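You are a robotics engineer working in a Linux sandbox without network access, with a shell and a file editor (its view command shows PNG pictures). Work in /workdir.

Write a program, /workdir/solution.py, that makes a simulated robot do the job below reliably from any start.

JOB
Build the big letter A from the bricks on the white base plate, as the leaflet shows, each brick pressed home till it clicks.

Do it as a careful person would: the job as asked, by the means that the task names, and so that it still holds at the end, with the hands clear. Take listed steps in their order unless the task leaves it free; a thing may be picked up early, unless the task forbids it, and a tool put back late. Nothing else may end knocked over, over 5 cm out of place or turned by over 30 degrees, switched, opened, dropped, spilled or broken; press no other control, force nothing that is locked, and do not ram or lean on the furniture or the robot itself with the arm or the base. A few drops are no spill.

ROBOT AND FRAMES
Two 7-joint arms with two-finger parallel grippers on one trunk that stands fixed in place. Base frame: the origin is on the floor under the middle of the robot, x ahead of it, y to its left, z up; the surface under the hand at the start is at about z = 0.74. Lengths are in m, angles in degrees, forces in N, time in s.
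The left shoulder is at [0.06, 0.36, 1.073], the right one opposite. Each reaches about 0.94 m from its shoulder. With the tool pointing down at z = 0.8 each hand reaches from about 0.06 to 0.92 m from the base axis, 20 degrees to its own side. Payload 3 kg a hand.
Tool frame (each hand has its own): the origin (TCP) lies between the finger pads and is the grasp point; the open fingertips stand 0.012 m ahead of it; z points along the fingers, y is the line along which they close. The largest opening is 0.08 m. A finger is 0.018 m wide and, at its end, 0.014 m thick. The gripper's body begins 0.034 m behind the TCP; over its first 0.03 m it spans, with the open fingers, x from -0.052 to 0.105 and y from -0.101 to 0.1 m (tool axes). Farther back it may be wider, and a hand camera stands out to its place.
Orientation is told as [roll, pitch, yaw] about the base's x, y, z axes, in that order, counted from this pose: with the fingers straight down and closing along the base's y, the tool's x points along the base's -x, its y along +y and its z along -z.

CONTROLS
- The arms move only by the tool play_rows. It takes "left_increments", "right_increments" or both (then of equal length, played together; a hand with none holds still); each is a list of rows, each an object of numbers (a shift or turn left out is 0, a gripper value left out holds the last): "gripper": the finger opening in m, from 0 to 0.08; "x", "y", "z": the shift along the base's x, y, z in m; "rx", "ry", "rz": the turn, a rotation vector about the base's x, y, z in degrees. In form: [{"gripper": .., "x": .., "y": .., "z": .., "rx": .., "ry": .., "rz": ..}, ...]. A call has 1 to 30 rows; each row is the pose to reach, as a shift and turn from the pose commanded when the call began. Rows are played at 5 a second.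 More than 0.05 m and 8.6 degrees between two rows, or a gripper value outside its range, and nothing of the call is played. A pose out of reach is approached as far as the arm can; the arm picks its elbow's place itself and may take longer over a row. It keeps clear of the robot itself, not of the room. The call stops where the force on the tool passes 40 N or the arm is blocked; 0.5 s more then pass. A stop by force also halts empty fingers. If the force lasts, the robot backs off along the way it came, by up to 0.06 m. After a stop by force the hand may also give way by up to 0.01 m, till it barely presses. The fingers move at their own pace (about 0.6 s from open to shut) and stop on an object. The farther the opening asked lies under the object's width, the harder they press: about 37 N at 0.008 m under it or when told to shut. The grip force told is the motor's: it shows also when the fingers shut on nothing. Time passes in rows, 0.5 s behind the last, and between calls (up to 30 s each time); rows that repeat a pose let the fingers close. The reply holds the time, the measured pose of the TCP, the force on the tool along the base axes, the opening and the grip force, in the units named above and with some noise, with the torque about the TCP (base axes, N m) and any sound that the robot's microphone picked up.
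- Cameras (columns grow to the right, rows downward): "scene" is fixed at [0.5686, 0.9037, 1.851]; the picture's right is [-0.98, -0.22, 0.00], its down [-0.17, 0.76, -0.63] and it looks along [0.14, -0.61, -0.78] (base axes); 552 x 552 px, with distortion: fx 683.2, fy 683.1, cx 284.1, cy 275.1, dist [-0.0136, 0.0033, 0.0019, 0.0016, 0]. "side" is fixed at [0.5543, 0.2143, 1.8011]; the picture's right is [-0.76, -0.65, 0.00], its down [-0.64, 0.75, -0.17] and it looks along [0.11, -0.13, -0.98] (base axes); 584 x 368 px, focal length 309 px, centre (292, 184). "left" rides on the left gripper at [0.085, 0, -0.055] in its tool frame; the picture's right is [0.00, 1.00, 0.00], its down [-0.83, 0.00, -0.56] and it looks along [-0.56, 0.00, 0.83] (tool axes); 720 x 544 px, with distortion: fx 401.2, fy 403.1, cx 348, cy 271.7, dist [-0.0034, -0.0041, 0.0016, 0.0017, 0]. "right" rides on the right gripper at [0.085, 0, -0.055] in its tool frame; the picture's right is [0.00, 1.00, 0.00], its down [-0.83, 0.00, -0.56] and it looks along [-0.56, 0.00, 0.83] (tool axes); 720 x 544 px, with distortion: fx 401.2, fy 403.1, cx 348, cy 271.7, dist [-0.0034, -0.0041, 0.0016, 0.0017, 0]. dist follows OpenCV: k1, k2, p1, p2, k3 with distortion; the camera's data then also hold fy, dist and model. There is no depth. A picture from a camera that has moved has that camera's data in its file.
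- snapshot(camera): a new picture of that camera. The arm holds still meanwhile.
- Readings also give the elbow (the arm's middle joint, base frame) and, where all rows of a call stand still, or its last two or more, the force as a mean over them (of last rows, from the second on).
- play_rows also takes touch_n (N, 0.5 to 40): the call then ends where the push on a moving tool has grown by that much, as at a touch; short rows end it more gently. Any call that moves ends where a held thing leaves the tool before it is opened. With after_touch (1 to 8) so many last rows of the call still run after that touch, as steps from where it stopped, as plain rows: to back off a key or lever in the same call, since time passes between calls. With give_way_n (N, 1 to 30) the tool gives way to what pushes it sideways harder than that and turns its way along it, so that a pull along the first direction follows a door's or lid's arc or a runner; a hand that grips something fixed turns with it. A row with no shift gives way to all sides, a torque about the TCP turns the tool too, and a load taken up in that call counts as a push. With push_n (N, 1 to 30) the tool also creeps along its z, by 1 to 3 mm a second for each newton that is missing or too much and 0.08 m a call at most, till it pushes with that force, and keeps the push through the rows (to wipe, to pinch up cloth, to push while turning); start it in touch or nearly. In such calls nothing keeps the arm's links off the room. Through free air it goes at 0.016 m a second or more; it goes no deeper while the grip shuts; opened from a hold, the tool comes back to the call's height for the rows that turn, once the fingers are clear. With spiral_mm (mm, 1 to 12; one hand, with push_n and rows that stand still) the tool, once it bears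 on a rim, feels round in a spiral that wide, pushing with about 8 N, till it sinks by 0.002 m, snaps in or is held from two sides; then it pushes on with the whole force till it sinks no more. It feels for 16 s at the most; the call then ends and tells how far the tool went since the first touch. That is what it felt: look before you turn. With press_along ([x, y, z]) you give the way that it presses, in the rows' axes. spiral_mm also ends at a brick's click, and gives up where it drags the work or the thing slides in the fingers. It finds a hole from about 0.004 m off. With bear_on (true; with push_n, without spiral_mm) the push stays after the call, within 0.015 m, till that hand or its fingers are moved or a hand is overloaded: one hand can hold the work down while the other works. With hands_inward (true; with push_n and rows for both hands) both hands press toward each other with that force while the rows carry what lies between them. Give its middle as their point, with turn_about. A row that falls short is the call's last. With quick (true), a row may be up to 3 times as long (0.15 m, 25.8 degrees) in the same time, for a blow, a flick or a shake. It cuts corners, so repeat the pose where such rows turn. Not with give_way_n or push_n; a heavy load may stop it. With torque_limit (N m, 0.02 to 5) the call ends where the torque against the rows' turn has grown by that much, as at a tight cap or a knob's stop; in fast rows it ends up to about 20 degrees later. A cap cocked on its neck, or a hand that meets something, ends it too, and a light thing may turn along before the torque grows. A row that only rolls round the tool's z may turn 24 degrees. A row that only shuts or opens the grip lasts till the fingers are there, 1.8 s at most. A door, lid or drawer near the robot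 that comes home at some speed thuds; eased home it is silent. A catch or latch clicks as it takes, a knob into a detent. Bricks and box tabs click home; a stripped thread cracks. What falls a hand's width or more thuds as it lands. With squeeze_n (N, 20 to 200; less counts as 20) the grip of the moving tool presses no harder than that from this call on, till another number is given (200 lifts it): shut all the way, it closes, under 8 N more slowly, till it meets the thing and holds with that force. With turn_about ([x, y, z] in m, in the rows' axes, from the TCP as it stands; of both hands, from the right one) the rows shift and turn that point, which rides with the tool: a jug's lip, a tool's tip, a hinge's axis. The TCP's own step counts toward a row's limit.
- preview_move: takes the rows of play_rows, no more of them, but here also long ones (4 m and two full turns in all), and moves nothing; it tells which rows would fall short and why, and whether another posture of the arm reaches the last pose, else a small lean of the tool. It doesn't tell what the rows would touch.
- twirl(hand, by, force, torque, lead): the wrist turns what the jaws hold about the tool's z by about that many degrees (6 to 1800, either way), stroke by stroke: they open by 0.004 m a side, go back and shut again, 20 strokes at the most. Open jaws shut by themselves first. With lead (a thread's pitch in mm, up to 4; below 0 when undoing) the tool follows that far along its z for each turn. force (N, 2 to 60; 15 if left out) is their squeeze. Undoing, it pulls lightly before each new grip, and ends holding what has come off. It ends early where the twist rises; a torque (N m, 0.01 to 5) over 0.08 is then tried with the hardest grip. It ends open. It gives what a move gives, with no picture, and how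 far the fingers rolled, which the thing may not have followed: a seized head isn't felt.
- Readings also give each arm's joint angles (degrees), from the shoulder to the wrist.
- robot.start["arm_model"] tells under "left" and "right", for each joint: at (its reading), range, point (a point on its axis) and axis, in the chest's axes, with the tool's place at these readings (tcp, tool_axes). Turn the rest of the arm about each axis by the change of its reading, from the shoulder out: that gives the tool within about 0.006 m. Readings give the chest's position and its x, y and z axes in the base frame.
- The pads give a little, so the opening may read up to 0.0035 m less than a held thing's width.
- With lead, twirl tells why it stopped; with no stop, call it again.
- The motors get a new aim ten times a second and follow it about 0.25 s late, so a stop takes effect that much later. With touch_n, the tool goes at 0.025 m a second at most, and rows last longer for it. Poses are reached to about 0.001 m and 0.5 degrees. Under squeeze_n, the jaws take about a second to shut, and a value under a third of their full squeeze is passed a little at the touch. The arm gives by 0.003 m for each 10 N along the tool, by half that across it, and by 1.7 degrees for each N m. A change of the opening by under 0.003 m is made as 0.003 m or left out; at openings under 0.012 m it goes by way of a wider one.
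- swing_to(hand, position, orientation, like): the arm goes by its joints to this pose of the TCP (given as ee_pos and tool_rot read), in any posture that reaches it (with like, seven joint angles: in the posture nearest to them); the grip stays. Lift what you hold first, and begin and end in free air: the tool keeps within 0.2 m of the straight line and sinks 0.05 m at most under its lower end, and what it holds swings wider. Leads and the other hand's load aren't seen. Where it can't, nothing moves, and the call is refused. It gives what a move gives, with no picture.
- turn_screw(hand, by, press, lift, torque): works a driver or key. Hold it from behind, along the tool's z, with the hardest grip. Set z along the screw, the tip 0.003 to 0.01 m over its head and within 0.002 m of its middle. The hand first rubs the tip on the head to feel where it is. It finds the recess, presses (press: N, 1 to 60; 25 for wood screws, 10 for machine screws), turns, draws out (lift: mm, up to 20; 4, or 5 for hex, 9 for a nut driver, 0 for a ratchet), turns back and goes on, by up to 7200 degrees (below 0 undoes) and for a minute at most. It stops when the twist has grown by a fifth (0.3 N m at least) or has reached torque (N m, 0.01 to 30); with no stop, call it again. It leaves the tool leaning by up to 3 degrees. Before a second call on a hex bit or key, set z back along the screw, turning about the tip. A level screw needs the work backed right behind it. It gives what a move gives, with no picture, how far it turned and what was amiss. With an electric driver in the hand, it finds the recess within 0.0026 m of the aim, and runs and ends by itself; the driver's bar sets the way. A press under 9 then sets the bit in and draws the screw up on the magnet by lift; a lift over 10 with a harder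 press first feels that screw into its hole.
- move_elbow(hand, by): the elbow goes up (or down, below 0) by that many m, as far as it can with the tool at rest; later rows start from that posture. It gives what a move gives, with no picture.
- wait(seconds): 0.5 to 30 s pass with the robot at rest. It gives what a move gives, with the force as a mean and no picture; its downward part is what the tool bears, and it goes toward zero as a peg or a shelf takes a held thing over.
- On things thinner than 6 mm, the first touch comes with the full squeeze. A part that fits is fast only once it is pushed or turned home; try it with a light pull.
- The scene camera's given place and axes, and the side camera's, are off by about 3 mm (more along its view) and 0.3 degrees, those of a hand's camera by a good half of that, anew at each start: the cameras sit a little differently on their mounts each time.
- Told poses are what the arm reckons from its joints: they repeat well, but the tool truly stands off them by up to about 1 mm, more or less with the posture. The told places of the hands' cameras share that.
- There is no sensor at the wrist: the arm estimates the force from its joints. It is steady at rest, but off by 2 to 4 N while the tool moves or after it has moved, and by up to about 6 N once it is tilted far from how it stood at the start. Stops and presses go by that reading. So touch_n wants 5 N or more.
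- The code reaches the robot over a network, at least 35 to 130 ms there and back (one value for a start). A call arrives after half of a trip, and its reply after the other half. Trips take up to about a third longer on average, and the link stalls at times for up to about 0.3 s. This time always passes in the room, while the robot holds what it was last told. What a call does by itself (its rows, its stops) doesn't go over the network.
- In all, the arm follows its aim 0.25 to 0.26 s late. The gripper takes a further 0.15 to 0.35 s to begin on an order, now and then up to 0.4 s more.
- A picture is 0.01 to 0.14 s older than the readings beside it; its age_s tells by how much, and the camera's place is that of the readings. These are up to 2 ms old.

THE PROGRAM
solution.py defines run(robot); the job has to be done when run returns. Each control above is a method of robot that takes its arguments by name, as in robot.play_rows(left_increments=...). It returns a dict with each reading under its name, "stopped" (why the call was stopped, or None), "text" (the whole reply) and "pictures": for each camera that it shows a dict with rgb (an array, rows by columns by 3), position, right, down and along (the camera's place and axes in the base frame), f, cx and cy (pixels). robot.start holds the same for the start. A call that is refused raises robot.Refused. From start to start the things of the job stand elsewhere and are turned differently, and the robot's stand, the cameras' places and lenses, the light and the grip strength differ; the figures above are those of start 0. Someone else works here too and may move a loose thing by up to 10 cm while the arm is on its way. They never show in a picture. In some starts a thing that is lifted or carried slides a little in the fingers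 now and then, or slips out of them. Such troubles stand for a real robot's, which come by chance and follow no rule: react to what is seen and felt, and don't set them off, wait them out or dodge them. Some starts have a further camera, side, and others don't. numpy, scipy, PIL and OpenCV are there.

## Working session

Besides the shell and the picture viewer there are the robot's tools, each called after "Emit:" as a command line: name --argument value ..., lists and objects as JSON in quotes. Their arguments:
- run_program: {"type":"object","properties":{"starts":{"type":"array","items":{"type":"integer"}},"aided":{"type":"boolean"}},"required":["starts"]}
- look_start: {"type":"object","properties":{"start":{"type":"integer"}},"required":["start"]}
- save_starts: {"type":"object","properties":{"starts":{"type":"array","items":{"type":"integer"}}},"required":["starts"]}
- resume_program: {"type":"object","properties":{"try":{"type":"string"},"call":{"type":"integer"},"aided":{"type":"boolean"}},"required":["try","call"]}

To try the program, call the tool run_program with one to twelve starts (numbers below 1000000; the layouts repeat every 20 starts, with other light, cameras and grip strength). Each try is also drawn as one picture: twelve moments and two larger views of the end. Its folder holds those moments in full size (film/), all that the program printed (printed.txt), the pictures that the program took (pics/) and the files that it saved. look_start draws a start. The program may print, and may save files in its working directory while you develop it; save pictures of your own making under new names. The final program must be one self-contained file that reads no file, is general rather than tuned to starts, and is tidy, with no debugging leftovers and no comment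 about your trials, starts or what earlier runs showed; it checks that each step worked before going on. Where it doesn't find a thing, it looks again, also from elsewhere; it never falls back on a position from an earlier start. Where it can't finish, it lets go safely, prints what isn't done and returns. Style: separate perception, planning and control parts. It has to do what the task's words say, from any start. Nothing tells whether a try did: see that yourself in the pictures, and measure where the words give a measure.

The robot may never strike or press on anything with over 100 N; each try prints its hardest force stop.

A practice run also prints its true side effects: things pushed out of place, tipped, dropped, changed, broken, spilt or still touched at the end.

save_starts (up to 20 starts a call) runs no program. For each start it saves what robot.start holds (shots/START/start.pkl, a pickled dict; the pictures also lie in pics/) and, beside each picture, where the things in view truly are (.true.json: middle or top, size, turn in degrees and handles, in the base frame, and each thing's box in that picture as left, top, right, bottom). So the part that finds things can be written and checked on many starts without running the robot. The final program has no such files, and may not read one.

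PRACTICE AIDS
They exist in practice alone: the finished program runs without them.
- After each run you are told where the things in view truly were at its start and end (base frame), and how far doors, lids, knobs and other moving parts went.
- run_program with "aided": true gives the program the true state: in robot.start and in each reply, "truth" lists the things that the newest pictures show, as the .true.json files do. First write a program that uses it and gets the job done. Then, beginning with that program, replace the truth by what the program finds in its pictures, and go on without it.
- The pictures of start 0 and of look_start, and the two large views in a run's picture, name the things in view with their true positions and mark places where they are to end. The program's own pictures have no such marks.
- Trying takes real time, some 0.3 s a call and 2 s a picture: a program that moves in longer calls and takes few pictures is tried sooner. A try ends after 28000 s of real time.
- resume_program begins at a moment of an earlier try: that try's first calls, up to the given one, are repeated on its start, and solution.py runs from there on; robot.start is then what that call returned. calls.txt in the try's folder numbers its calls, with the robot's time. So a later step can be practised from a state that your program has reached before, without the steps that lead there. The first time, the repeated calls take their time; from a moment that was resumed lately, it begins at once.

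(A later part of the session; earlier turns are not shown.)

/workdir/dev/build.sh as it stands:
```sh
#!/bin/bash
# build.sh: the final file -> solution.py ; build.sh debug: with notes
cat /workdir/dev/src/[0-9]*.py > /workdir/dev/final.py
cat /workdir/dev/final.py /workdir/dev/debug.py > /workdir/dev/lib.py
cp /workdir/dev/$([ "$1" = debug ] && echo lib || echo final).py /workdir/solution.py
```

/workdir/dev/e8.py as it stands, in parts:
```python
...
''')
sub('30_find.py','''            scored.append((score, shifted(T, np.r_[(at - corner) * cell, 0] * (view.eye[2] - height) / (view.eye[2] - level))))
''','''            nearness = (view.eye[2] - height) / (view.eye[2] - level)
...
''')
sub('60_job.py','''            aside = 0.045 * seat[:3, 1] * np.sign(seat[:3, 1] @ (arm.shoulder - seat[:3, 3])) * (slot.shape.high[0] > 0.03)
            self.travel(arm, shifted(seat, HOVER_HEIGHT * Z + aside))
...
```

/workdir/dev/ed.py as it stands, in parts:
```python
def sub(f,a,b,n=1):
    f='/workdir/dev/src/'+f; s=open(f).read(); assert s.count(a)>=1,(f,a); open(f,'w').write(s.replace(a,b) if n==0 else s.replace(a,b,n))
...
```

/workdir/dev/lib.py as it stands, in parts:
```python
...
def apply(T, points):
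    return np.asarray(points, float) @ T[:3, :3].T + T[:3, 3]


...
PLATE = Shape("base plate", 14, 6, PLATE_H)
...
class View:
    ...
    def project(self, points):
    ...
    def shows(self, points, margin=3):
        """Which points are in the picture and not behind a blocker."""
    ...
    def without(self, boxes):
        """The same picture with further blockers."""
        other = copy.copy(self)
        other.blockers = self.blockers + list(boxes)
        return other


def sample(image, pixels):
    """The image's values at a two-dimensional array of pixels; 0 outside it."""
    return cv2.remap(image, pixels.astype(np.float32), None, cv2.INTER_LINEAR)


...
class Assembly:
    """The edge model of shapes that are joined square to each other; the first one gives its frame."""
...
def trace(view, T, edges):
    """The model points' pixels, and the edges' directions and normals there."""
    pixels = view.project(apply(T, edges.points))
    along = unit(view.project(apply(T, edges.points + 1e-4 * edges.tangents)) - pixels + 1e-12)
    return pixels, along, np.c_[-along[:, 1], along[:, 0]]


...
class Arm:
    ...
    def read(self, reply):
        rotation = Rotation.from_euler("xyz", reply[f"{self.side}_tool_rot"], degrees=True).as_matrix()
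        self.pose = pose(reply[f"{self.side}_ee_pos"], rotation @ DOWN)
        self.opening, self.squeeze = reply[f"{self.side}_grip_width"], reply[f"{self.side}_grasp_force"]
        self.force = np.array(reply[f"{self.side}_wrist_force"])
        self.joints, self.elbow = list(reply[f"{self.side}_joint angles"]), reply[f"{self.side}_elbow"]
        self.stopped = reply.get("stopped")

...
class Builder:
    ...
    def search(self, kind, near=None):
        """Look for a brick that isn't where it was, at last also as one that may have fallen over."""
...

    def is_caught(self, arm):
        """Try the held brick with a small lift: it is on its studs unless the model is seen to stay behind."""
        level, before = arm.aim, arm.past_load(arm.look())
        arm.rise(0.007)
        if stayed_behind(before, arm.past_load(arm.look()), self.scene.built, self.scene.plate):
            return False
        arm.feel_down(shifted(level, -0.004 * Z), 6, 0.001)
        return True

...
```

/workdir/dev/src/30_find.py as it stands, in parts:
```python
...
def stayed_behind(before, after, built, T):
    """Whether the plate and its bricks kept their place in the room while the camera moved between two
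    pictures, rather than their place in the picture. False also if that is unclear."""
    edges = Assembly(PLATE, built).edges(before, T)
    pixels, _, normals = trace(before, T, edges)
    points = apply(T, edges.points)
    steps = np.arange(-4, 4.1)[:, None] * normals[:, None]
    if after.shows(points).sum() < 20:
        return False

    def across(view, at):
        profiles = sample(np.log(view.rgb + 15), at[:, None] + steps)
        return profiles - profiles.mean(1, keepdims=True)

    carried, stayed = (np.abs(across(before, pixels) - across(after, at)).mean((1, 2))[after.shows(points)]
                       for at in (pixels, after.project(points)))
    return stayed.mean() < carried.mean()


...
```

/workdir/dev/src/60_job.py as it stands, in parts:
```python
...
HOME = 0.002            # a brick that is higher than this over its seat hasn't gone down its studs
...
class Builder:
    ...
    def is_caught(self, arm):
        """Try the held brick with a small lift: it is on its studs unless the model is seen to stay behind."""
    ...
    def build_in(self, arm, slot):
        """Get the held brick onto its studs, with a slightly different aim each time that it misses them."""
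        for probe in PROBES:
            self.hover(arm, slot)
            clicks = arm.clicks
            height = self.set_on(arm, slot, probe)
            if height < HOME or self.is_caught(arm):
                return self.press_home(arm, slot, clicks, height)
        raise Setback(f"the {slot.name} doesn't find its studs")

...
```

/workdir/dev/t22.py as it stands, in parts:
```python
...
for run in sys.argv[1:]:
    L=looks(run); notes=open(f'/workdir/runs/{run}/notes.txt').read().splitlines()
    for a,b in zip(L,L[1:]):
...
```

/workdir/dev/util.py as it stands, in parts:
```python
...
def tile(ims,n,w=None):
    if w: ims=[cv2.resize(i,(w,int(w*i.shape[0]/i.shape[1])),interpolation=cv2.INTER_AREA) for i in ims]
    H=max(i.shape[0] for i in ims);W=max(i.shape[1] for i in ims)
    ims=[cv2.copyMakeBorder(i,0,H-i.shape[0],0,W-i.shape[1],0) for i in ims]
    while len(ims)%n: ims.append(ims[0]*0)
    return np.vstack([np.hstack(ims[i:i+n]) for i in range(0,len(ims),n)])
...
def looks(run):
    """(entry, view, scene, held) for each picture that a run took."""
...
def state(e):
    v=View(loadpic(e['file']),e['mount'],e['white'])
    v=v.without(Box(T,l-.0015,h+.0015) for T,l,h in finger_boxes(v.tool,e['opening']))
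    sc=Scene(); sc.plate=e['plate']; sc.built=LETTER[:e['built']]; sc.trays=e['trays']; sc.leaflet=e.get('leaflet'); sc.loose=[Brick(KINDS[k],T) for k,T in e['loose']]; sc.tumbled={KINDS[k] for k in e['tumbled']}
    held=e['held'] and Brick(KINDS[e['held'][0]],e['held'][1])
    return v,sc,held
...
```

Emit:
run_program --starts '[80,81,90]'

```text
start 80: the program ran to its end; ended at 579 s after 486 calls; force stops 0; side effects: none; picture: runs/032_start80/film.png
truly, at the start (base frame, m): white base plate middle [0.741, 0.082, 0.745], turned 36.0 degrees; blue two-by-three brick middle [0.707, -0.214, 0.757], turned -108.0 degrees; blue two-by-three brick middle [0.641, -0.117, 0.757], turned -95.0 degrees; orange two-by-three brick middle [0.709, -0.315, 0.757], turned -117.0 degrees; orange two-by-three brick middle [0.582, 0.445, 0.757], turned -90.0 degrees; red two-by-three brick middle [0.625, -0.197, 0.757], turned -103.0 degrees; red two-by-three brick middle [0.724, -0.134, 0.757], turned -95.0 degrees; green two-by-three brick middle [0.676, 0.287, 0.757], turned -81.0 degrees; green two-by-three brick middle [0.587, 0.363, 0.757], turned -82.0 degrees; yellow two-by-ten brick middle [0.753, 0.406, 0.757], turned -87.0 degrees; blue two-by-three brick middle [0.671, 0.369, 0.757], turned -87.0 degrees; blue two-by-three brick middle [0.666, 0.45, 0.757], turned -84.0 degrees; orange two-by-three brick middle [0.773, -0.312, 0.757], turned -108.0 degrees; orange two-by-three brick middle [0.608, -0.278, 0.757], turned -101.0 degrees; pink two-by-six brick middle [0.799, -0.184, 0.757], turned -105.0 degrees; pink two-by-two sloped brick middle [0.593, 0.281, 0.757], turned -81.0 degrees
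truly, at the end (base frame, m): white base plate middle [0.74, 0.087, 0.745], turned 36.0 degrees; blue two-by-three brick middle [0.773, 0.11, 0.854], turned -144.0 degrees; blue two-by-three brick middle [0.798, 0.129, 0.758], turned 36.0 degrees; orange two-by-three brick middle [0.798, 0.129, 0.777], turned -144.0 degrees; orange two-by-three brick middle [0.682, 0.044, 0.777], turned -144.0 degrees; red two-by-three brick middle [0.695, 0.054, 0.796], turned -144.0 degrees; red two-by-three brick middle [0.785, 0.119, 0.796], turned 36.0 degrees; green two-by-three brick middle [0.785, 0.119, 0.816], turned -144.0 degrees; green two-by-three brick middle [0.695, 0.054, 0.816], turned -144.0 degrees; yellow two-by-ten brick middle [0.74, 0.086, 0.835], turned -144.0 degrees; blue two-by-three brick middle [0.682, 0.044, 0.758], turned -144.0 degrees; blue two-by-three brick middle [0.708, 0.063, 0.854], turned -144.0 degrees; orange two-by-three brick middle [0.708, 0.063, 0.873], turned -144.0 degrees; orange two-by-three brick middle [0.773, 0.11, 0.873], turned -144.0 degrees; pink two-by-six brick middle [0.74, 0.086, 0.893], turned -144.0 degrees; pink two-by-two sloped brick middle [0.727, 0.077, 0.912], turned -144.0 degrees
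The letter A is built.

start 81: the program ran to its end; ended at 519 s after 444 calls; force stops 1, the hardest at 40 N; side effects: none; picture: runs/032_start81/film.png
truly, at the start (base frame, m): white base plate middle [0.658, 0.075, 0.745], turned -151.0 degrees; blue two-by-three brick middle [0.572, -0.203, 0.757], turned -15.0 degrees; blue two-by-three brick middle [0.475, -0.146, 0.757], turned -78.0 degrees; orange two-by-three brick middle [0.573, -0.302, 0.757], turned -83.0 degrees; orange two-by-three brick middle [0.494, 0.432, 0.757], turned -73.0 degrees; red two-by-three brick middle [0.482, -0.227, 0.757], turned -86.0 degrees; red two-by-three brick middle [0.559, -0.139, 0.757], turned -78.0 degrees; green two-by-three brick middle [0.63, 0.308, 0.757], turned -64.0 degrees; green two-by-three brick middle [0.523, 0.355, 0.757], turned -64.0 degrees; yellow two-by-ten brick middle [0.668, 0.444, 0.757], turned -70.0 degrees; blue two-by-three brick middle [0.587, 0.386, 0.757], turned -96.0 degrees; blue two-by-three brick middle [0.572, 0.461, 0.757], turned -67.0 degrees; orange two-by-three brick middle [0.656, -0.295, 0.757], turned -91.0 degrees; orange two-by-three brick middle [0.489, -0.309, 0.757], turned -84.0 degrees; pink two-by-six brick middle [0.645, -0.165, 0.757], turned -88.0 degrees; pink two-by-two sloped brick middle [0.552, 0.278, 0.757], turned -64.0 degrees
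truly, at the end (base frame, m): white base plate middle [0.656, 0.072, 0.745], turned -151.0 degrees; blue two-by-three brick middle [0.621, 0.052, 0.854], turned 29.0 degrees; blue two-by-three brick middle [0.691, 0.091, 0.854], turned -151.0 degrees; orange two-by-three brick middle [0.692, 0.091, 0.873], turned -151.0 degrees; orange two-by-three brick middle [0.593, 0.037, 0.777], turned -151.0 degrees; red two-by-three brick middle [0.705, 0.099, 0.797], turned -151.0 degrees; red two-by-three brick middle [0.607, 0.045, 0.796], turned -151.0 degrees; green two-by-three brick middle [0.705, 0.099, 0.816], turned -151.0 degrees; green two-by-three brick middle [0.607, 0.045, 0.816], turned -151.0 degrees; yellow two-by-ten brick middle [0.656, 0.072, 0.835], turned -151.0 degrees; blue two-by-three brick middle [0.593, 0.037, 0.758], turned -151.0 degrees; blue two-by-three brick middle [0.719, 0.107, 0.758], turned -151.0 degrees; orange two-by-three brick middle [0.621, 0.052, 0.873], turned -151.0 degrees; orange two-by-three brick middle [0.719, 0.107, 0.777], turned -151.0 degrees; pink two-by-six brick middle [0.657, 0.071, 0.893], turned -151.0 degrees; pink two-by-two sloped brick middle [0.643, 0.064, 0.912], turned -151.0 degrees
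The letter A is built.

start 90: the program ran to its end; ended at 600 s after 522 calls; force stops 2, the hardest at 40 N; side effects: none; picture: runs/032_start90/film.png
truly, at the start (base frame, m): white base plate middle [0.536, 0.05, 0.745], turned 156.0 degrees; blue two-by-three brick middle [0.553, -0.242, 0.757], turned 1.0 degrees; blue two-by-three brick middle [0.46, -0.179, 0.757], turned -86.0 degrees; orange two-by-three brick middle [0.524, -0.357, 0.757], turned -23.0 degrees; orange two-by-three brick middle [0.461, 0.429, 0.757], turned -98.0 degrees; red two-by-three brick middle [0.455, -0.261, 0.757], turned -94.0 degrees; red two-by-three brick middle [0.544, -0.184, 0.757], turned -87.0 degrees; green two-by-three brick middle [0.532, 0.259, 0.757], turned -89.0 degrees; green two-by-three brick middle [0.454, 0.348, 0.757], turned -90.0 degrees; yellow two-by-ten brick middle [0.625, 0.366, 0.757], turned -95.0 degrees; blue two-by-three brick middle [0.565, 0.338, 0.757], turned -136.0 degrees; blue two-by-three brick middle [0.545, 0.422, 0.757], turned -92.0 degrees; orange two-by-three brick middle [0.618, -0.352, 0.757], turned -99.0 degrees; orange two-by-three brick middle [0.45, -0.343, 0.757], turned -92.0 degrees; pink two-by-six brick middle [0.626, -0.222, 0.757], turned -96.0 degrees; pink two-by-two sloped brick middle [0.448, 0.266, 0.757], turned -89.0 degrees
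truly, at the end (base frame, m): white base plate middle [0.54, 0.053, 0.745], turned 157.0 degrees; blue two-by-three brick middle [0.577, 0.037, 0.854], turned 157.0 degrees; blue two-by-three brick middle [0.503, 0.069, 0.854], turned -23.0 degrees; orange two-by-three brick middle [0.503, 0.069, 0.873], turned -23.0 degrees; orange two-by-three brick middle [0.606, 0.025, 0.777], turned -23.0 degrees; red two-by-three brick middle [0.488, 0.075, 0.796], turned -23.0 degrees; red two-by-three brick middle [0.591, 0.031, 0.796], turned -23.0 degrees; green two-by-three brick middle [0.488, 0.075, 0.816], turned -23.0 degrees; green two-by-three brick middle [0.591, 0.031, 0.816], turned -23.0 degrees; yellow two-by-ten brick middle [0.54, 0.053, 0.835], turned -23.0 degrees; blue two-by-three brick middle [0.606, 0.025, 0.758], turned 157.0 degrees; blue two-by-three brick middle [0.474, 0.081, 0.758], turned -23.0 degrees; orange two-by-three brick middle [0.576, 0.037, 0.873], turned -23.0 degrees; orange two-by-three brick middle [0.474, 0.081, 0.777], turned -23.0 degrees; pink two-by-six brick middle [0.54, 0.053, 0.893], turned -23.0 degrees; pink two-by-two sloped brick middle [0.554, 0.047, 0.912], turned -23.0 degrees
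Setback: the yellow 2x10 brick didn't go down its studs.
The letter A is built.
```

```bash
cd /workdir; grep -h "STOP" runs/032_*/notes.txt | cut -c1-150; awk '/yellow 2x10 brick: /{f=1} /blue 2x3 brick: /{if(f)exit} f' runs/032_start90/notes.txt | cut -c1-170
```

```text
[329]     STOP ['play', 'press', 'press_on_top'] stopped in row 11 (right hand): the force on the tool passed its limit at 40 N (the readings are fro
[58]     STOP ['play', 'press', 'set_on'] stopped in row 5 (left hand): the force on the tool passed its limit at 40 N (the readings are from 
[320]     STOP ['play', 'press', 'press_on_top'] stopped in row 4 (left hand): the force on the tool passed its limit at 40 N (the readings are from 
[209] yellow 2x10 brick: left BUILD cost 0.2 open 0.056 hold [ 0.  0. 18.] from [0.625 0.366 0.762] tilt 0 to [0.54  0.052 0.84 ] tilt 0
[215]     follow 0.88 448 [ 1.  -0.4 -0.7]
    set_on   [ 0.5 -0.4  1.8] [-3.1  3.3 32.4] 
    set_on   [ 0.4 -0.6  1.8] [-0.9 -0.3 -1.9] 
[220]     set_on (0, 0) height 5.1 squeeze 38.2
[224]     CAUGHT
    press_on [ 0.1 -0.2  0. ] [-3.5  2.7 22.1] 
    press_on [ 0.1 -0.2 -0.1] [-3.5  4.4 27.6] 
    press_on [ 0.1 -0.2 -0.1] [-5.5  4.1 35.3] 
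    press_on [ 0.  -0.4  0.1] [-1.5  1.4 -0.8] 
[234]     top height 4.8
    press_on [ 0.1 -0.1 -0.1] [-3.9  3.3 21.4] 
    press_on [ 0.1 -0.1 -0.1] [-4.4  5.8 30.7] 
    press_on [ 0.1 -0.1 -0.1] [-5.   4.5 34.6] 
    press_on [0.1 0.2 0. ] [-1.8  2.4  1.9] 
[241]     top height 5.5
    press_on [-0.1  0.1 -0.1] [-2.6  0.9 20.5] 
    press_on [-0.1  0.  -0.1] [-6.5  3.3 30.8] 
    press_on [ 0.   0.  -0.1] [-5.1  2.8 35.3] 
    press_on [0.  0.3 0. ] [-2.1  1.1  0.4] 
[248]     top height 4.7
    press_on [ 0.1 -0.1 -0.1] [-1.1  3.2 22.5] 
    press_on [ 0.1 -0.1 -0.1] [-3.4  4.7 29.6] 
    press_on [ 0.  -0.1 -0.1] [-2.5  4.4 35.5] 
    press_on [0. 0. 0.] [-0.3  1.3  0.4] 
[255]     top height 5.8
    press_on [-0.1  0.1 -0.1] [-1.2  1.4 20.3] 
    press_on [-0.1  0.1 -0.2] [-5.   4.1 30.6] 
    press_on [ 0.   0.1 -0.2] [-3.7  5.2 35.8] 
    press_on [-0.2 -0.2 -0.1] [-0.5  2.1  1.8] 
[262]     top height 4.8
    press_on [ 0.  -0.3 -0.1] [-2.7  3.2 20.7] 
    press_on [ 0.  -0.3 -0.1] [-5.5  5.5 30.2] 
    press_on [ 0.  -0.3 -0.1] [-4.4  5.2 36.1] 
    press_on [ 0.  -0.3  0. ] [-1.8  1.3  0. ] 
[269]     top height 5.6
[269] SETBACK the yellow 2x10 brick didn't go down its studs
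[277] yellow 2x10 brick: left BUILD cost 0.2 open 0.056 hold [ 0.  0. 18.] from [0.543 0.05  0.845] tilt 0 to [0.54  0.052 0.84 ] tilt 0
[283]     MISSED/FREE
[285]     follow 0.92 443 [-0.6  0.2  0.4]
    set_on   [ 0.3 -0.4  1.4] [-2.5  2.  30.6] 
    set_on   [ 0.3 -0.4  1.3] [-0.3  0.7  0.7] 
[290]     set_on (0, 0) height 4.6 squeeze 38.4
[293]     MISSED/FREE
[295]     follow 0.92 417 [-0.2 -0.3  0.4]
    set_on   [ 0.  -0.5 -0.3] [-3.4  2.2 29.6] 
    set_on   [ 0.  -0.5 -0.4] [-6.   3.3 35.2] 
    set_on   [-0.3 -0.3 -0.4] [-0.6  0.5  2.5] 
[301]     set_on (0, 0) height 2.9 squeeze 37.6
[305]     CAUGHT
    press_on [ 0.   0.  -0.2] [-2.   3.  20.5] 
    press_on [ 0.2 -0.2 -2.3] [ 0.1  2.1 24.9] 
    press_on [ 0.3 -0.3 -2.3] [-4.6  3.6 36.7] 
    press_on [ 0.3 -0.2 -2.2] [-0.8  0.5 -0.4] 
[315]     top height 0.4
    press_on [-0.5  0.2 -2.7] [-2.3  2.4 16.1] 
    press_on [-0.7  0.3 -3.3] [-5.8  3.8 28.1] 
[320]     STOP ['play', 'press', 'press_on_top'] stopped in row 4 (left hand): the force on the tool passed its limit at 40 N (the readings are from 
    press_on [ 0.5  0.6 -3.2] [-1.   0.6  1.1] stop
    press_on [ 0.5  0.6 -3.1] [-0.5  1.3  0.4] 
[322]     top height 0.5
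[325]     heard click in ['play', 'press', 'press_on_top']
    press_on [ 0.1  0.  -0.5] [-1.9  3.4 21. ] 
    press_on [-0.1  0.  -0.4] [-2.3  1.6  1.5] 
[327]     top height 0.1
[328]     follow 0.98 679 [ 0.2  0.1 -1.3]
[330]     swung from [12.1, -12.7, -45.3, 131.8, -10.7, 57.6, 8.3]
```

```bash
cd /workdir && cat > dev/t33.py <<'EOF'
"""per set_on: brick, click, height, rounds, what followed"""
import re,sys,glob,collections
rows=[]
for f in sorted(sum((glob.glob(f'/workdir/runs/{p}/notes.txt') for p in sys.argv[1:]),[])):
    name=None; click=False; n=0; cur=None; forces=[]
    for l in open(f):
        m=re.match(r'\[\d+\] (\w+ [\w ]+) brick: ',l)
        if m: name=m[1].split(' ',1)[1]; cur=None
        if 'follow' in l: click=False; n=0; forces=[]
        if 'heard' in l and 'click' in l and 'set_on' in l: click=True
        if l.startswith('    set_on'): n+=1; forces.append(float(re.findall(r'-?\d+\.?\d*',l)[-1]))
        m=re.search(r'set_on \((.*)\) height (\S+) squeeze (\S+)',l)
        if m:
            cur=dict(run=f.split('/')[-2],call=l.split(']')[0][1:],name=name,click=click,n=n-1,h=float(m[2]),sq=float(m[3]),F=max(forces or [0]),then=[]); rows.append(cur)
        elif cur is not None:
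            if 'CAUGHT' in l: cur['then'].append('C')
            if 'MISSED' in l: cur['then'].append('M')
            if 'top height' in l: cur['then'].append(l.split()[-1])
            if 'heard' in l and 'top' in l: cur['then'].append('click')
            if 'SETBACK' in l: cur['then'].append('SB')
c=collections.Counter((r['name'],r['click'],r['h']<2,''.join(t for t in r['then'] if t in'CM')) for r in rows)
for k in sorted(c): print(k,c[k])
for r in rows:
    if (not r['click'] and r['h']<2 and '2x10' not in r['name'] and '2x6' not in r['name']) or 'M' in r['then'] or 'SB' in r['then']: print(*r.values())
EOF
python dev/t33.py '02[5-8]*' '032*'
```

```text
('2x10', False, False, 'C') 8
('2x10', False, False, 'M') 2
('2x3', False, False, 'C') 6
('2x3', False, False, 'M') 8
('2x3', True, True, '') 78
('2x6', False, False, 'C') 4
('2x6', True, True, '') 3
('sloped 2x2', True, True, '') 11
028_start64 296 2x10 False 1 4.4 24.1 21.5 ['M']
028_start69 137 2x3 False 2 4.3 25.1 27.1 ['M']
028_start69 147 2x3 False 1 4.5 24.9 21.7 ['M']
028_start69 181 2x3 False 3 4.7 24.6 20.9 ['M']
028_start71 472 2x3 False 1 4.4 22.9 19.5 ['M']
028_start71 671 sloped 2x2 True 2 -0.1 23.0 15.6 ['SB', 'SB', 'SB', 'SB', 'SB', 'SB', 'SB', 'SB', 'SB', 'SB', 'SB', 'SB', 'SB', 'SB']
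032_start80 316 2x3 False 5 3.7 38.9 33.5 ['M']
032_start80 328 2x3 False 3 3.8 38.7 30.8 ['M']
032_start80 340 2x3 False 3 3.5 38.9 30.4 ['M']
032_start90 220 2x10 False 1 5.1 38.2 32.4 ['C', '4.8', '5.5', '4.7', '5.8', '4.8', '5.6', 'SB']
032_start90 290 2x10 False 1 4.6 38.4 30.6 ['M']
032_start90 420 2x3 False 4 3.7 38.0 33.3 ['M']
```

```bash
cd /workdir/dev && export OMP_NUM_THREADS=1 OPENBLAS_NUM_THREADS=1 && cat > t34.py <<'EOF'
from util import *
import re
def scores(before,after,built,T):
    edges = Assembly(PLATE, built).edges(before, T)
    pixels, _, normals = trace(before, T, edges)
    points = apply(T, edges.points)
    steps = np.arange(-4, 4.1)[:, None] * normals[:, None]
    seen=after.shows(points)
    def across(view, at):
        profiles = sample(np.log(view.rgb + 15), at[:, None] + steps)
        return profiles - profiles.mean(1, keepdims=True)
    if seen.sum()<1: return 0,0,0,0
    carried, stayed = (np.abs(across(before, pixels) - across(after, at)).mean((1, 2))[seen] for at in (pixels, after.project(points)))
    return seen.sum(),stayed.mean(),carried.mean(),np.median(np.linalg.norm(after.project(points)-pixels,axis=1))
ims=[]
for run in sorted(os.path.basename(r) for p in sys.argv[1:] for r in glob.glob('/workdir/runs/'+p)):
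    try: L=[e for e in looks(run) if e['by']=='is_caught']
    except Exception: continue
    N=open(f'/workdir/runs/{run}/notes.txt').read().split('\n')
    for a,b in zip(L[::2],L[1::2]):
        (va,sc,h),(vb,_,_)=state(a),state(b)
        va,vb=(v.without([h.carried(v.tool).box]) for v in(va,vb))
        i=next((i for i,l in enumerate(N) if re.match(r'\[(\d+)\]',l) and int(re.match(r'\[(\d+)\]',l)[1])>=b['call']))
        hs=re.search(r'height (\S+) sq',N[i-1])
        print(run[:3],run[9:],a['call'],h.shape.name,np.array(scores(va,vb,sc.built,sc.plate))*[1,100,100,1],N[i].split()[-1],hs and hs[1], round(1000*(vb.tool-va.tool)[2,3],1))
        if run=='032_start90' and a['call']<225: ims+=[va.rgb[:,:,::-1].astype(np.uint8),vb.rgb[:,:,::-1].astype(np.uint8)]
if ims: cv2.imwrite('a.png',tile(ims,2))
EOF
python t34.py '02[58]*' '032*'
```

```text
025 53 55 2x3 [752.     5.68  18.04  17.63] 0.057 None 6.4
025 53 238 2x10 [231.     4.07   8.61   4.62] 0.041 None 6.9
025 53 250 2x10 [231.     7.02   2.64   4.37] 0.070 None 6.7
025 53 429 sloped 2x2 [928.     4.76  12.95   5.67] 0.048 None 7.4
025 57 214 2x10 [76.    4.84  0.87  5.97] 0.048 None 6.4
025 57 380 2x6 [549.    14.84   1.42   4.6 ] 0.148 None 5.9
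025 58 221 2x10 [71.    8.52  0.94  7.76] 0.085 None 7.2
025 59 222 2x10 [229.     9.22  14.85   5.66] 0.092 None 7.1
025 59 233 2x10 [312.    12.85   1.2    5.33] 0.129 None 6.4
025 60 235 2x10 [181.    10.58   0.9    5.99] 0.106 None 6.4
025 63 241 2x10 [306.    11.31   1.67   5.27] 0.113 None 6.5
025 68 210 2x10 [265.     8.25   0.73   4.47] 0.082 None 6.4
025 68 356 2x6 [664.    10.93   1.51   2.96] 0.109 None 5.7
025 74 126 2x3 [1067.      3.71   17.41   21.05] 0.037 None 6.5
025 74 240 2x10 [241.     6.33  23.21   5.82] 0.063 None 6.7
025 74 251 2x10 [233.     7.6   20.2    7.25] 0.076 None 6.9
025 74 263 2x10 [239.     4.68   8.57   4.57] 0.047 None 6.2
025 74 275 2x10 [237.     4.62   8.89   4.57] 0.046 None 6.9
025 74 286 2x10 [239.     5.     7.65   5.23] 0.050 None 7.0
025 74 308 2x10 [230.    14.06   1.98   6.94] 0.141 None 7.0
025 74 469 2x6 [321.    23.45   2.05  29.4 ] 0.234 None 6.6
025 76 36 2x3 [309.     3.11  14.78  19.89] 0.031 None 7.0
025 76 72 2x3 [762.     3.09  17.44  20.24] 0.031 None 6.9
025 76 85 2x3 [756.     2.8   14.97  20.1 ] 0.028 None 7.1
025 76 144 2x3 [816.     3.19  19.01  13.1 ] 0.032 None 6.7
025 76 203 2x3 [759.     3.33  19.61  11.1 ] 0.033 None 6.8
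025 76 217 2x3 [754.     5.74  18.56  11.53] 0.057 None 7.0
025 76 390 2x3 [930.     3.9   13.83   6.02] 0.039 None 7.1
025 76 451 2x6 [579.    12.08   0.75   5.22] 0.121 None 6.9
028 64 242 2x3 [696.    18.46   2.95   8.82] CAUGHT 2.5 6.2
028 64 297 2x10 [284.     7.2   11.82   5.96] MISSED/FREE 4.4 7.8
028 64 308 2x10 [367.    12.93   1.55   5.12] CAUGHT 3.2 6.7
028 64 388 2x3 [508.    21.42   1.85  12.33] CAUGHT 3.1 6.9
028 64 497 2x6 [516.    13.99   1.55   3.24] CAUGHT 3.1 5.9
028 66 127 2x3 [609.     9.43  13.26  20.86] MISSED/FREE None 6.9
028 66 320 2x10 [236.     8.12   1.92   5.18] CAUGHT 2.8 6.8
028 66 462 2x3 [922.     7.28  18.08   6.97] MISSED/FREE None 7.3
028 69 138 2x3 [398.     3.86  18.19  14.61] MISSED/FREE 4.3 6.9
028 69 148 2x3 [400.     5.06  18.07  15.56] MISSED/FREE 4.5 7.5
028 69 182 2x3 [886.     3.08  23.42  13.75] MISSED/FREE 4.7 7.0
028 69 312 2x10 [124.     5.2   21.62  10.65] MISSED/FREE None 8.1
028 69 323 2x10 [36.    6.91  1.21  3.52] CAUGHT 2.5 6.4
028 69 523 2x6 [660.    11.99   1.19   4.37] CAUGHT 3.3 6.7
028 71 137 2x3 [453.    21.45   3.15  13.22] CAUGHT 3.8 6.7
028 71 352 2x10 [246.     5.92   1.13   4.73] CAUGHT 4.1 6.4
028 71 406 2x3 [932.    16.98   1.73   6.45] CAUGHT 3.0 6.6
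028 71 440 2x3 [894.    14.05   1.57   5.94] CAUGHT 2.5 6.9
028 71 473 2x3 [944.     3.58  15.74   6.68] MISSED/FREE 4.4 7.7
028 71 588 2x6 [672.    13.34   1.53   3.98] CAUGHT 3.5 6.3
032 80 243 2x10 [252.    12.55   0.67   6.12] CAUGHT 3.2 6.5
032 80 317 2x3 [136.    10.67  13.8   79.48] MISSED/FREE 3.7 7.6
032 80 329 2x3 [ 91.    16.14  19.95 109.72] MISSED/FREE 3.8 7.2
032 80 341 2x3 [ 77.    12.71  14.69 119.51] MISSED/FREE 3.5 7.3
032 81 226 2x10 [171.     7.3    1.6    5.72] CAUGHT 3.7 6.9
032 81 320 2x3 [952.    16.03   1.4    4.82] CAUGHT 3.0 6.4
032 81 375 2x6 [653.    11.46   1.12   3.83] CAUGHT 2.9 6.2
032 90 221 2x10 [237.    13.61   7.17   4.97] CAUGHT 5.1 7.5
032 90 281 2x10 [98.    3.87  8.4   4.87] MISSED/FREE None 7.1
032 90 291 2x10 [237.     4.63  20.64   5.05] MISSED/FREE 4.6 7.7
032 90 302 2x10 [237.    12.87   1.91   5.94] CAUGHT 2.9 6.5
032 90 421 2x3 [1953.      5.65   17.96   10.73] MISSED/FREE 3.7 7.4
```

View /workdir/dev/a.png

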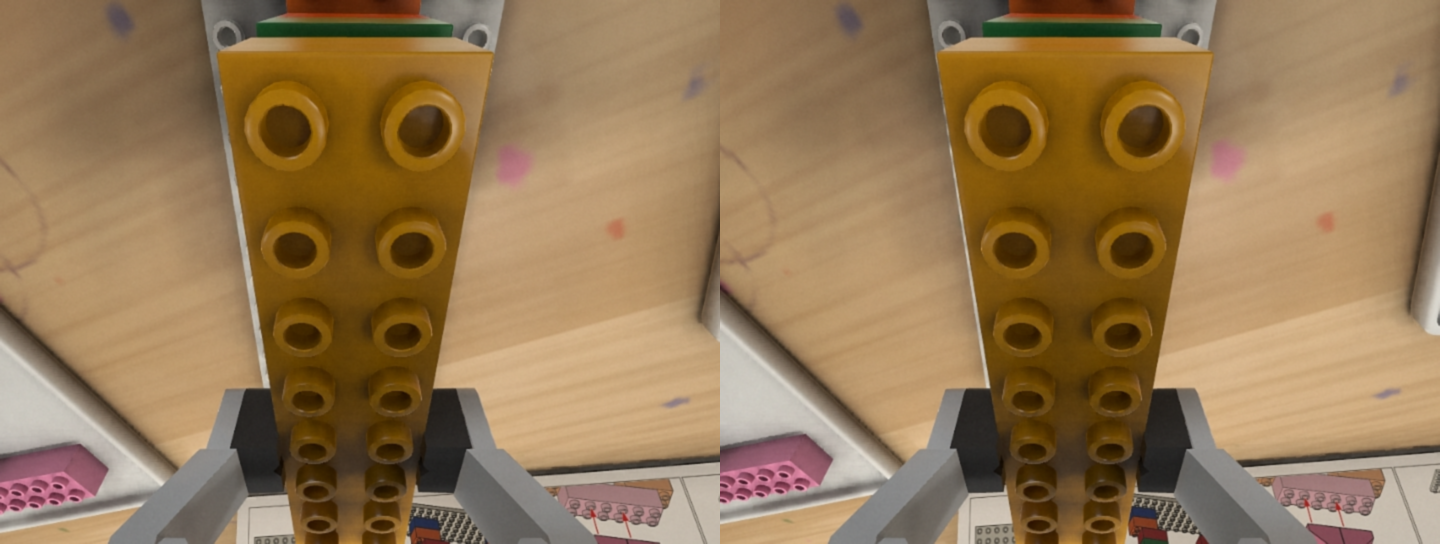

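```bash
cd /workdir/dev && export OMP_NUM_THREADS=1 OPENBLAS_NUM_THREADS=1 && awk '/^\[29[0-9]\]|^\[30[0-9]\]/{f=1} /^\[36[0-9]\]/{exit} f' ../runs/032_start80/notes.txt | cut -c1-170; python - <<'EOF'
from util import *
print([(e['call'],e['by']) for e in looks('032_start80') if 295<e['call']<360])
EOF
```

```text
[292]     follow 0.97 709 [ 1.2 -0.3  0.2]
[301] blue 2x3 brick: right BUILD cost 5.8 open 0.056 hold [ 0.  0. 21.] from [ 0.707 -0.214  0.765] tilt 28 to [0.772 0.105 0.864] tilt 28
[307]     follow 0.92 478 [-1.7  0.4 -1.2]
    set_on   [0.3 0.7 1.2] [-0.5  0.2 16.2] 
    set_on   [0.8 1.  1.1] [-8.6 -4.  26.5] 
    set_on   [0.9 1.3 0.9] [-3.3 -2.4 28.2] 
    set_on   [1.  1.4 0.8] [-3.3 -1.2 29.2] 
    set_on   [1.1 1.5 0.6] [-8.7 -5.9 33.5] 
    set_on   [0.2 2.3 0.4] [-1.3 -0.6 -0.6] 
[316]     set_on (0, 0) height 3.7 squeeze 38.9
[319]     MISSED/FREE
[321]     follow 0.91 478 [1.  0.3 0.4]
    set_on   [0.4 0.4 0.9] [ 0.1  2.1 16.2] 
    set_on   [0.7 0.6 0.7] [-3.2 -0.2 22.7] 
    set_on   [0.7 0.6 0.5] [-6.6 -2.  30.8] 
    set_on   [0.6 0.5 0.5] [-1.5 -0.3  0.2] 
[328]     set_on (0, 0) height 3.8 squeeze 38.7
[331]     MISSED/FREE
[333]     follow 0.98 490 [ 0.7  0.2 -0.3]
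    set_on   [0.4 0.6 0.9] [-0.1  2.5 14.8] 
    set_on   [0.8 0.7 0.8] [-8.7 -3.2 24.5] 
    set_on   [0.9 0.8 0.6] [-9.1 -3.1 30.4] 
    set_on   [0.8 0.3 0.2] [-2.1  0.6 -1.5] 
[340]     set_on (-0.4, 0) height 3.5 squeeze 38.9
[343]     MISSED/FREE
[345]     follow 0.97 469 [ 1.   1.1 -0.1]
    set_on   [-0.1  0.4  0.1] [-4.7 -1.4 16.2] 
[350]     heard click in ['play', 'press', 'set_on']
    set_on   [-0.   0.3 -2.9] [-4.5 -1.3 21. ] 
    set_on   [-0.2  0.2 -3. ] [-2.4 -0.2  1. ] 
[351]     set_on (0.4, 0) height 0.3 squeeze 38.8
[354]     follow 0.87 458 [-0.8  0.5  0.1]
[(297, 'close_in'), (300, 'close_in'), (307, 'hover'), (309, 'set_on'), (317, 'is_caught'), (319, 'is_caught'), (321, 'hover'), (323, 'set_on'), (329, 'is_caught'), (331, 'is_caught'), (333, 'hover'), (335, 'set_on'), (341, 'is_caught'), (343, 'is_caught'), (345, 'hover'), (347, 'set_on'), (354, 'confirm'), (358, 'close_in')]
```

```bash
cd /workdir/dev && python - <<'EOF'
from ed import *
sub('60_job.py',"""            if height < HOME or self.is_caught(arm):""","""            if (height < HOME and arm.clicks > clicks) or self.is_caught(arm):""")
sub('30_find.py',"""    return stayed.mean() < carried.mean()""","""    return stayed.mean() < 1.4 * carried.mean()""")
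EOF
bash build.sh debug
```

```text
(no output)
```

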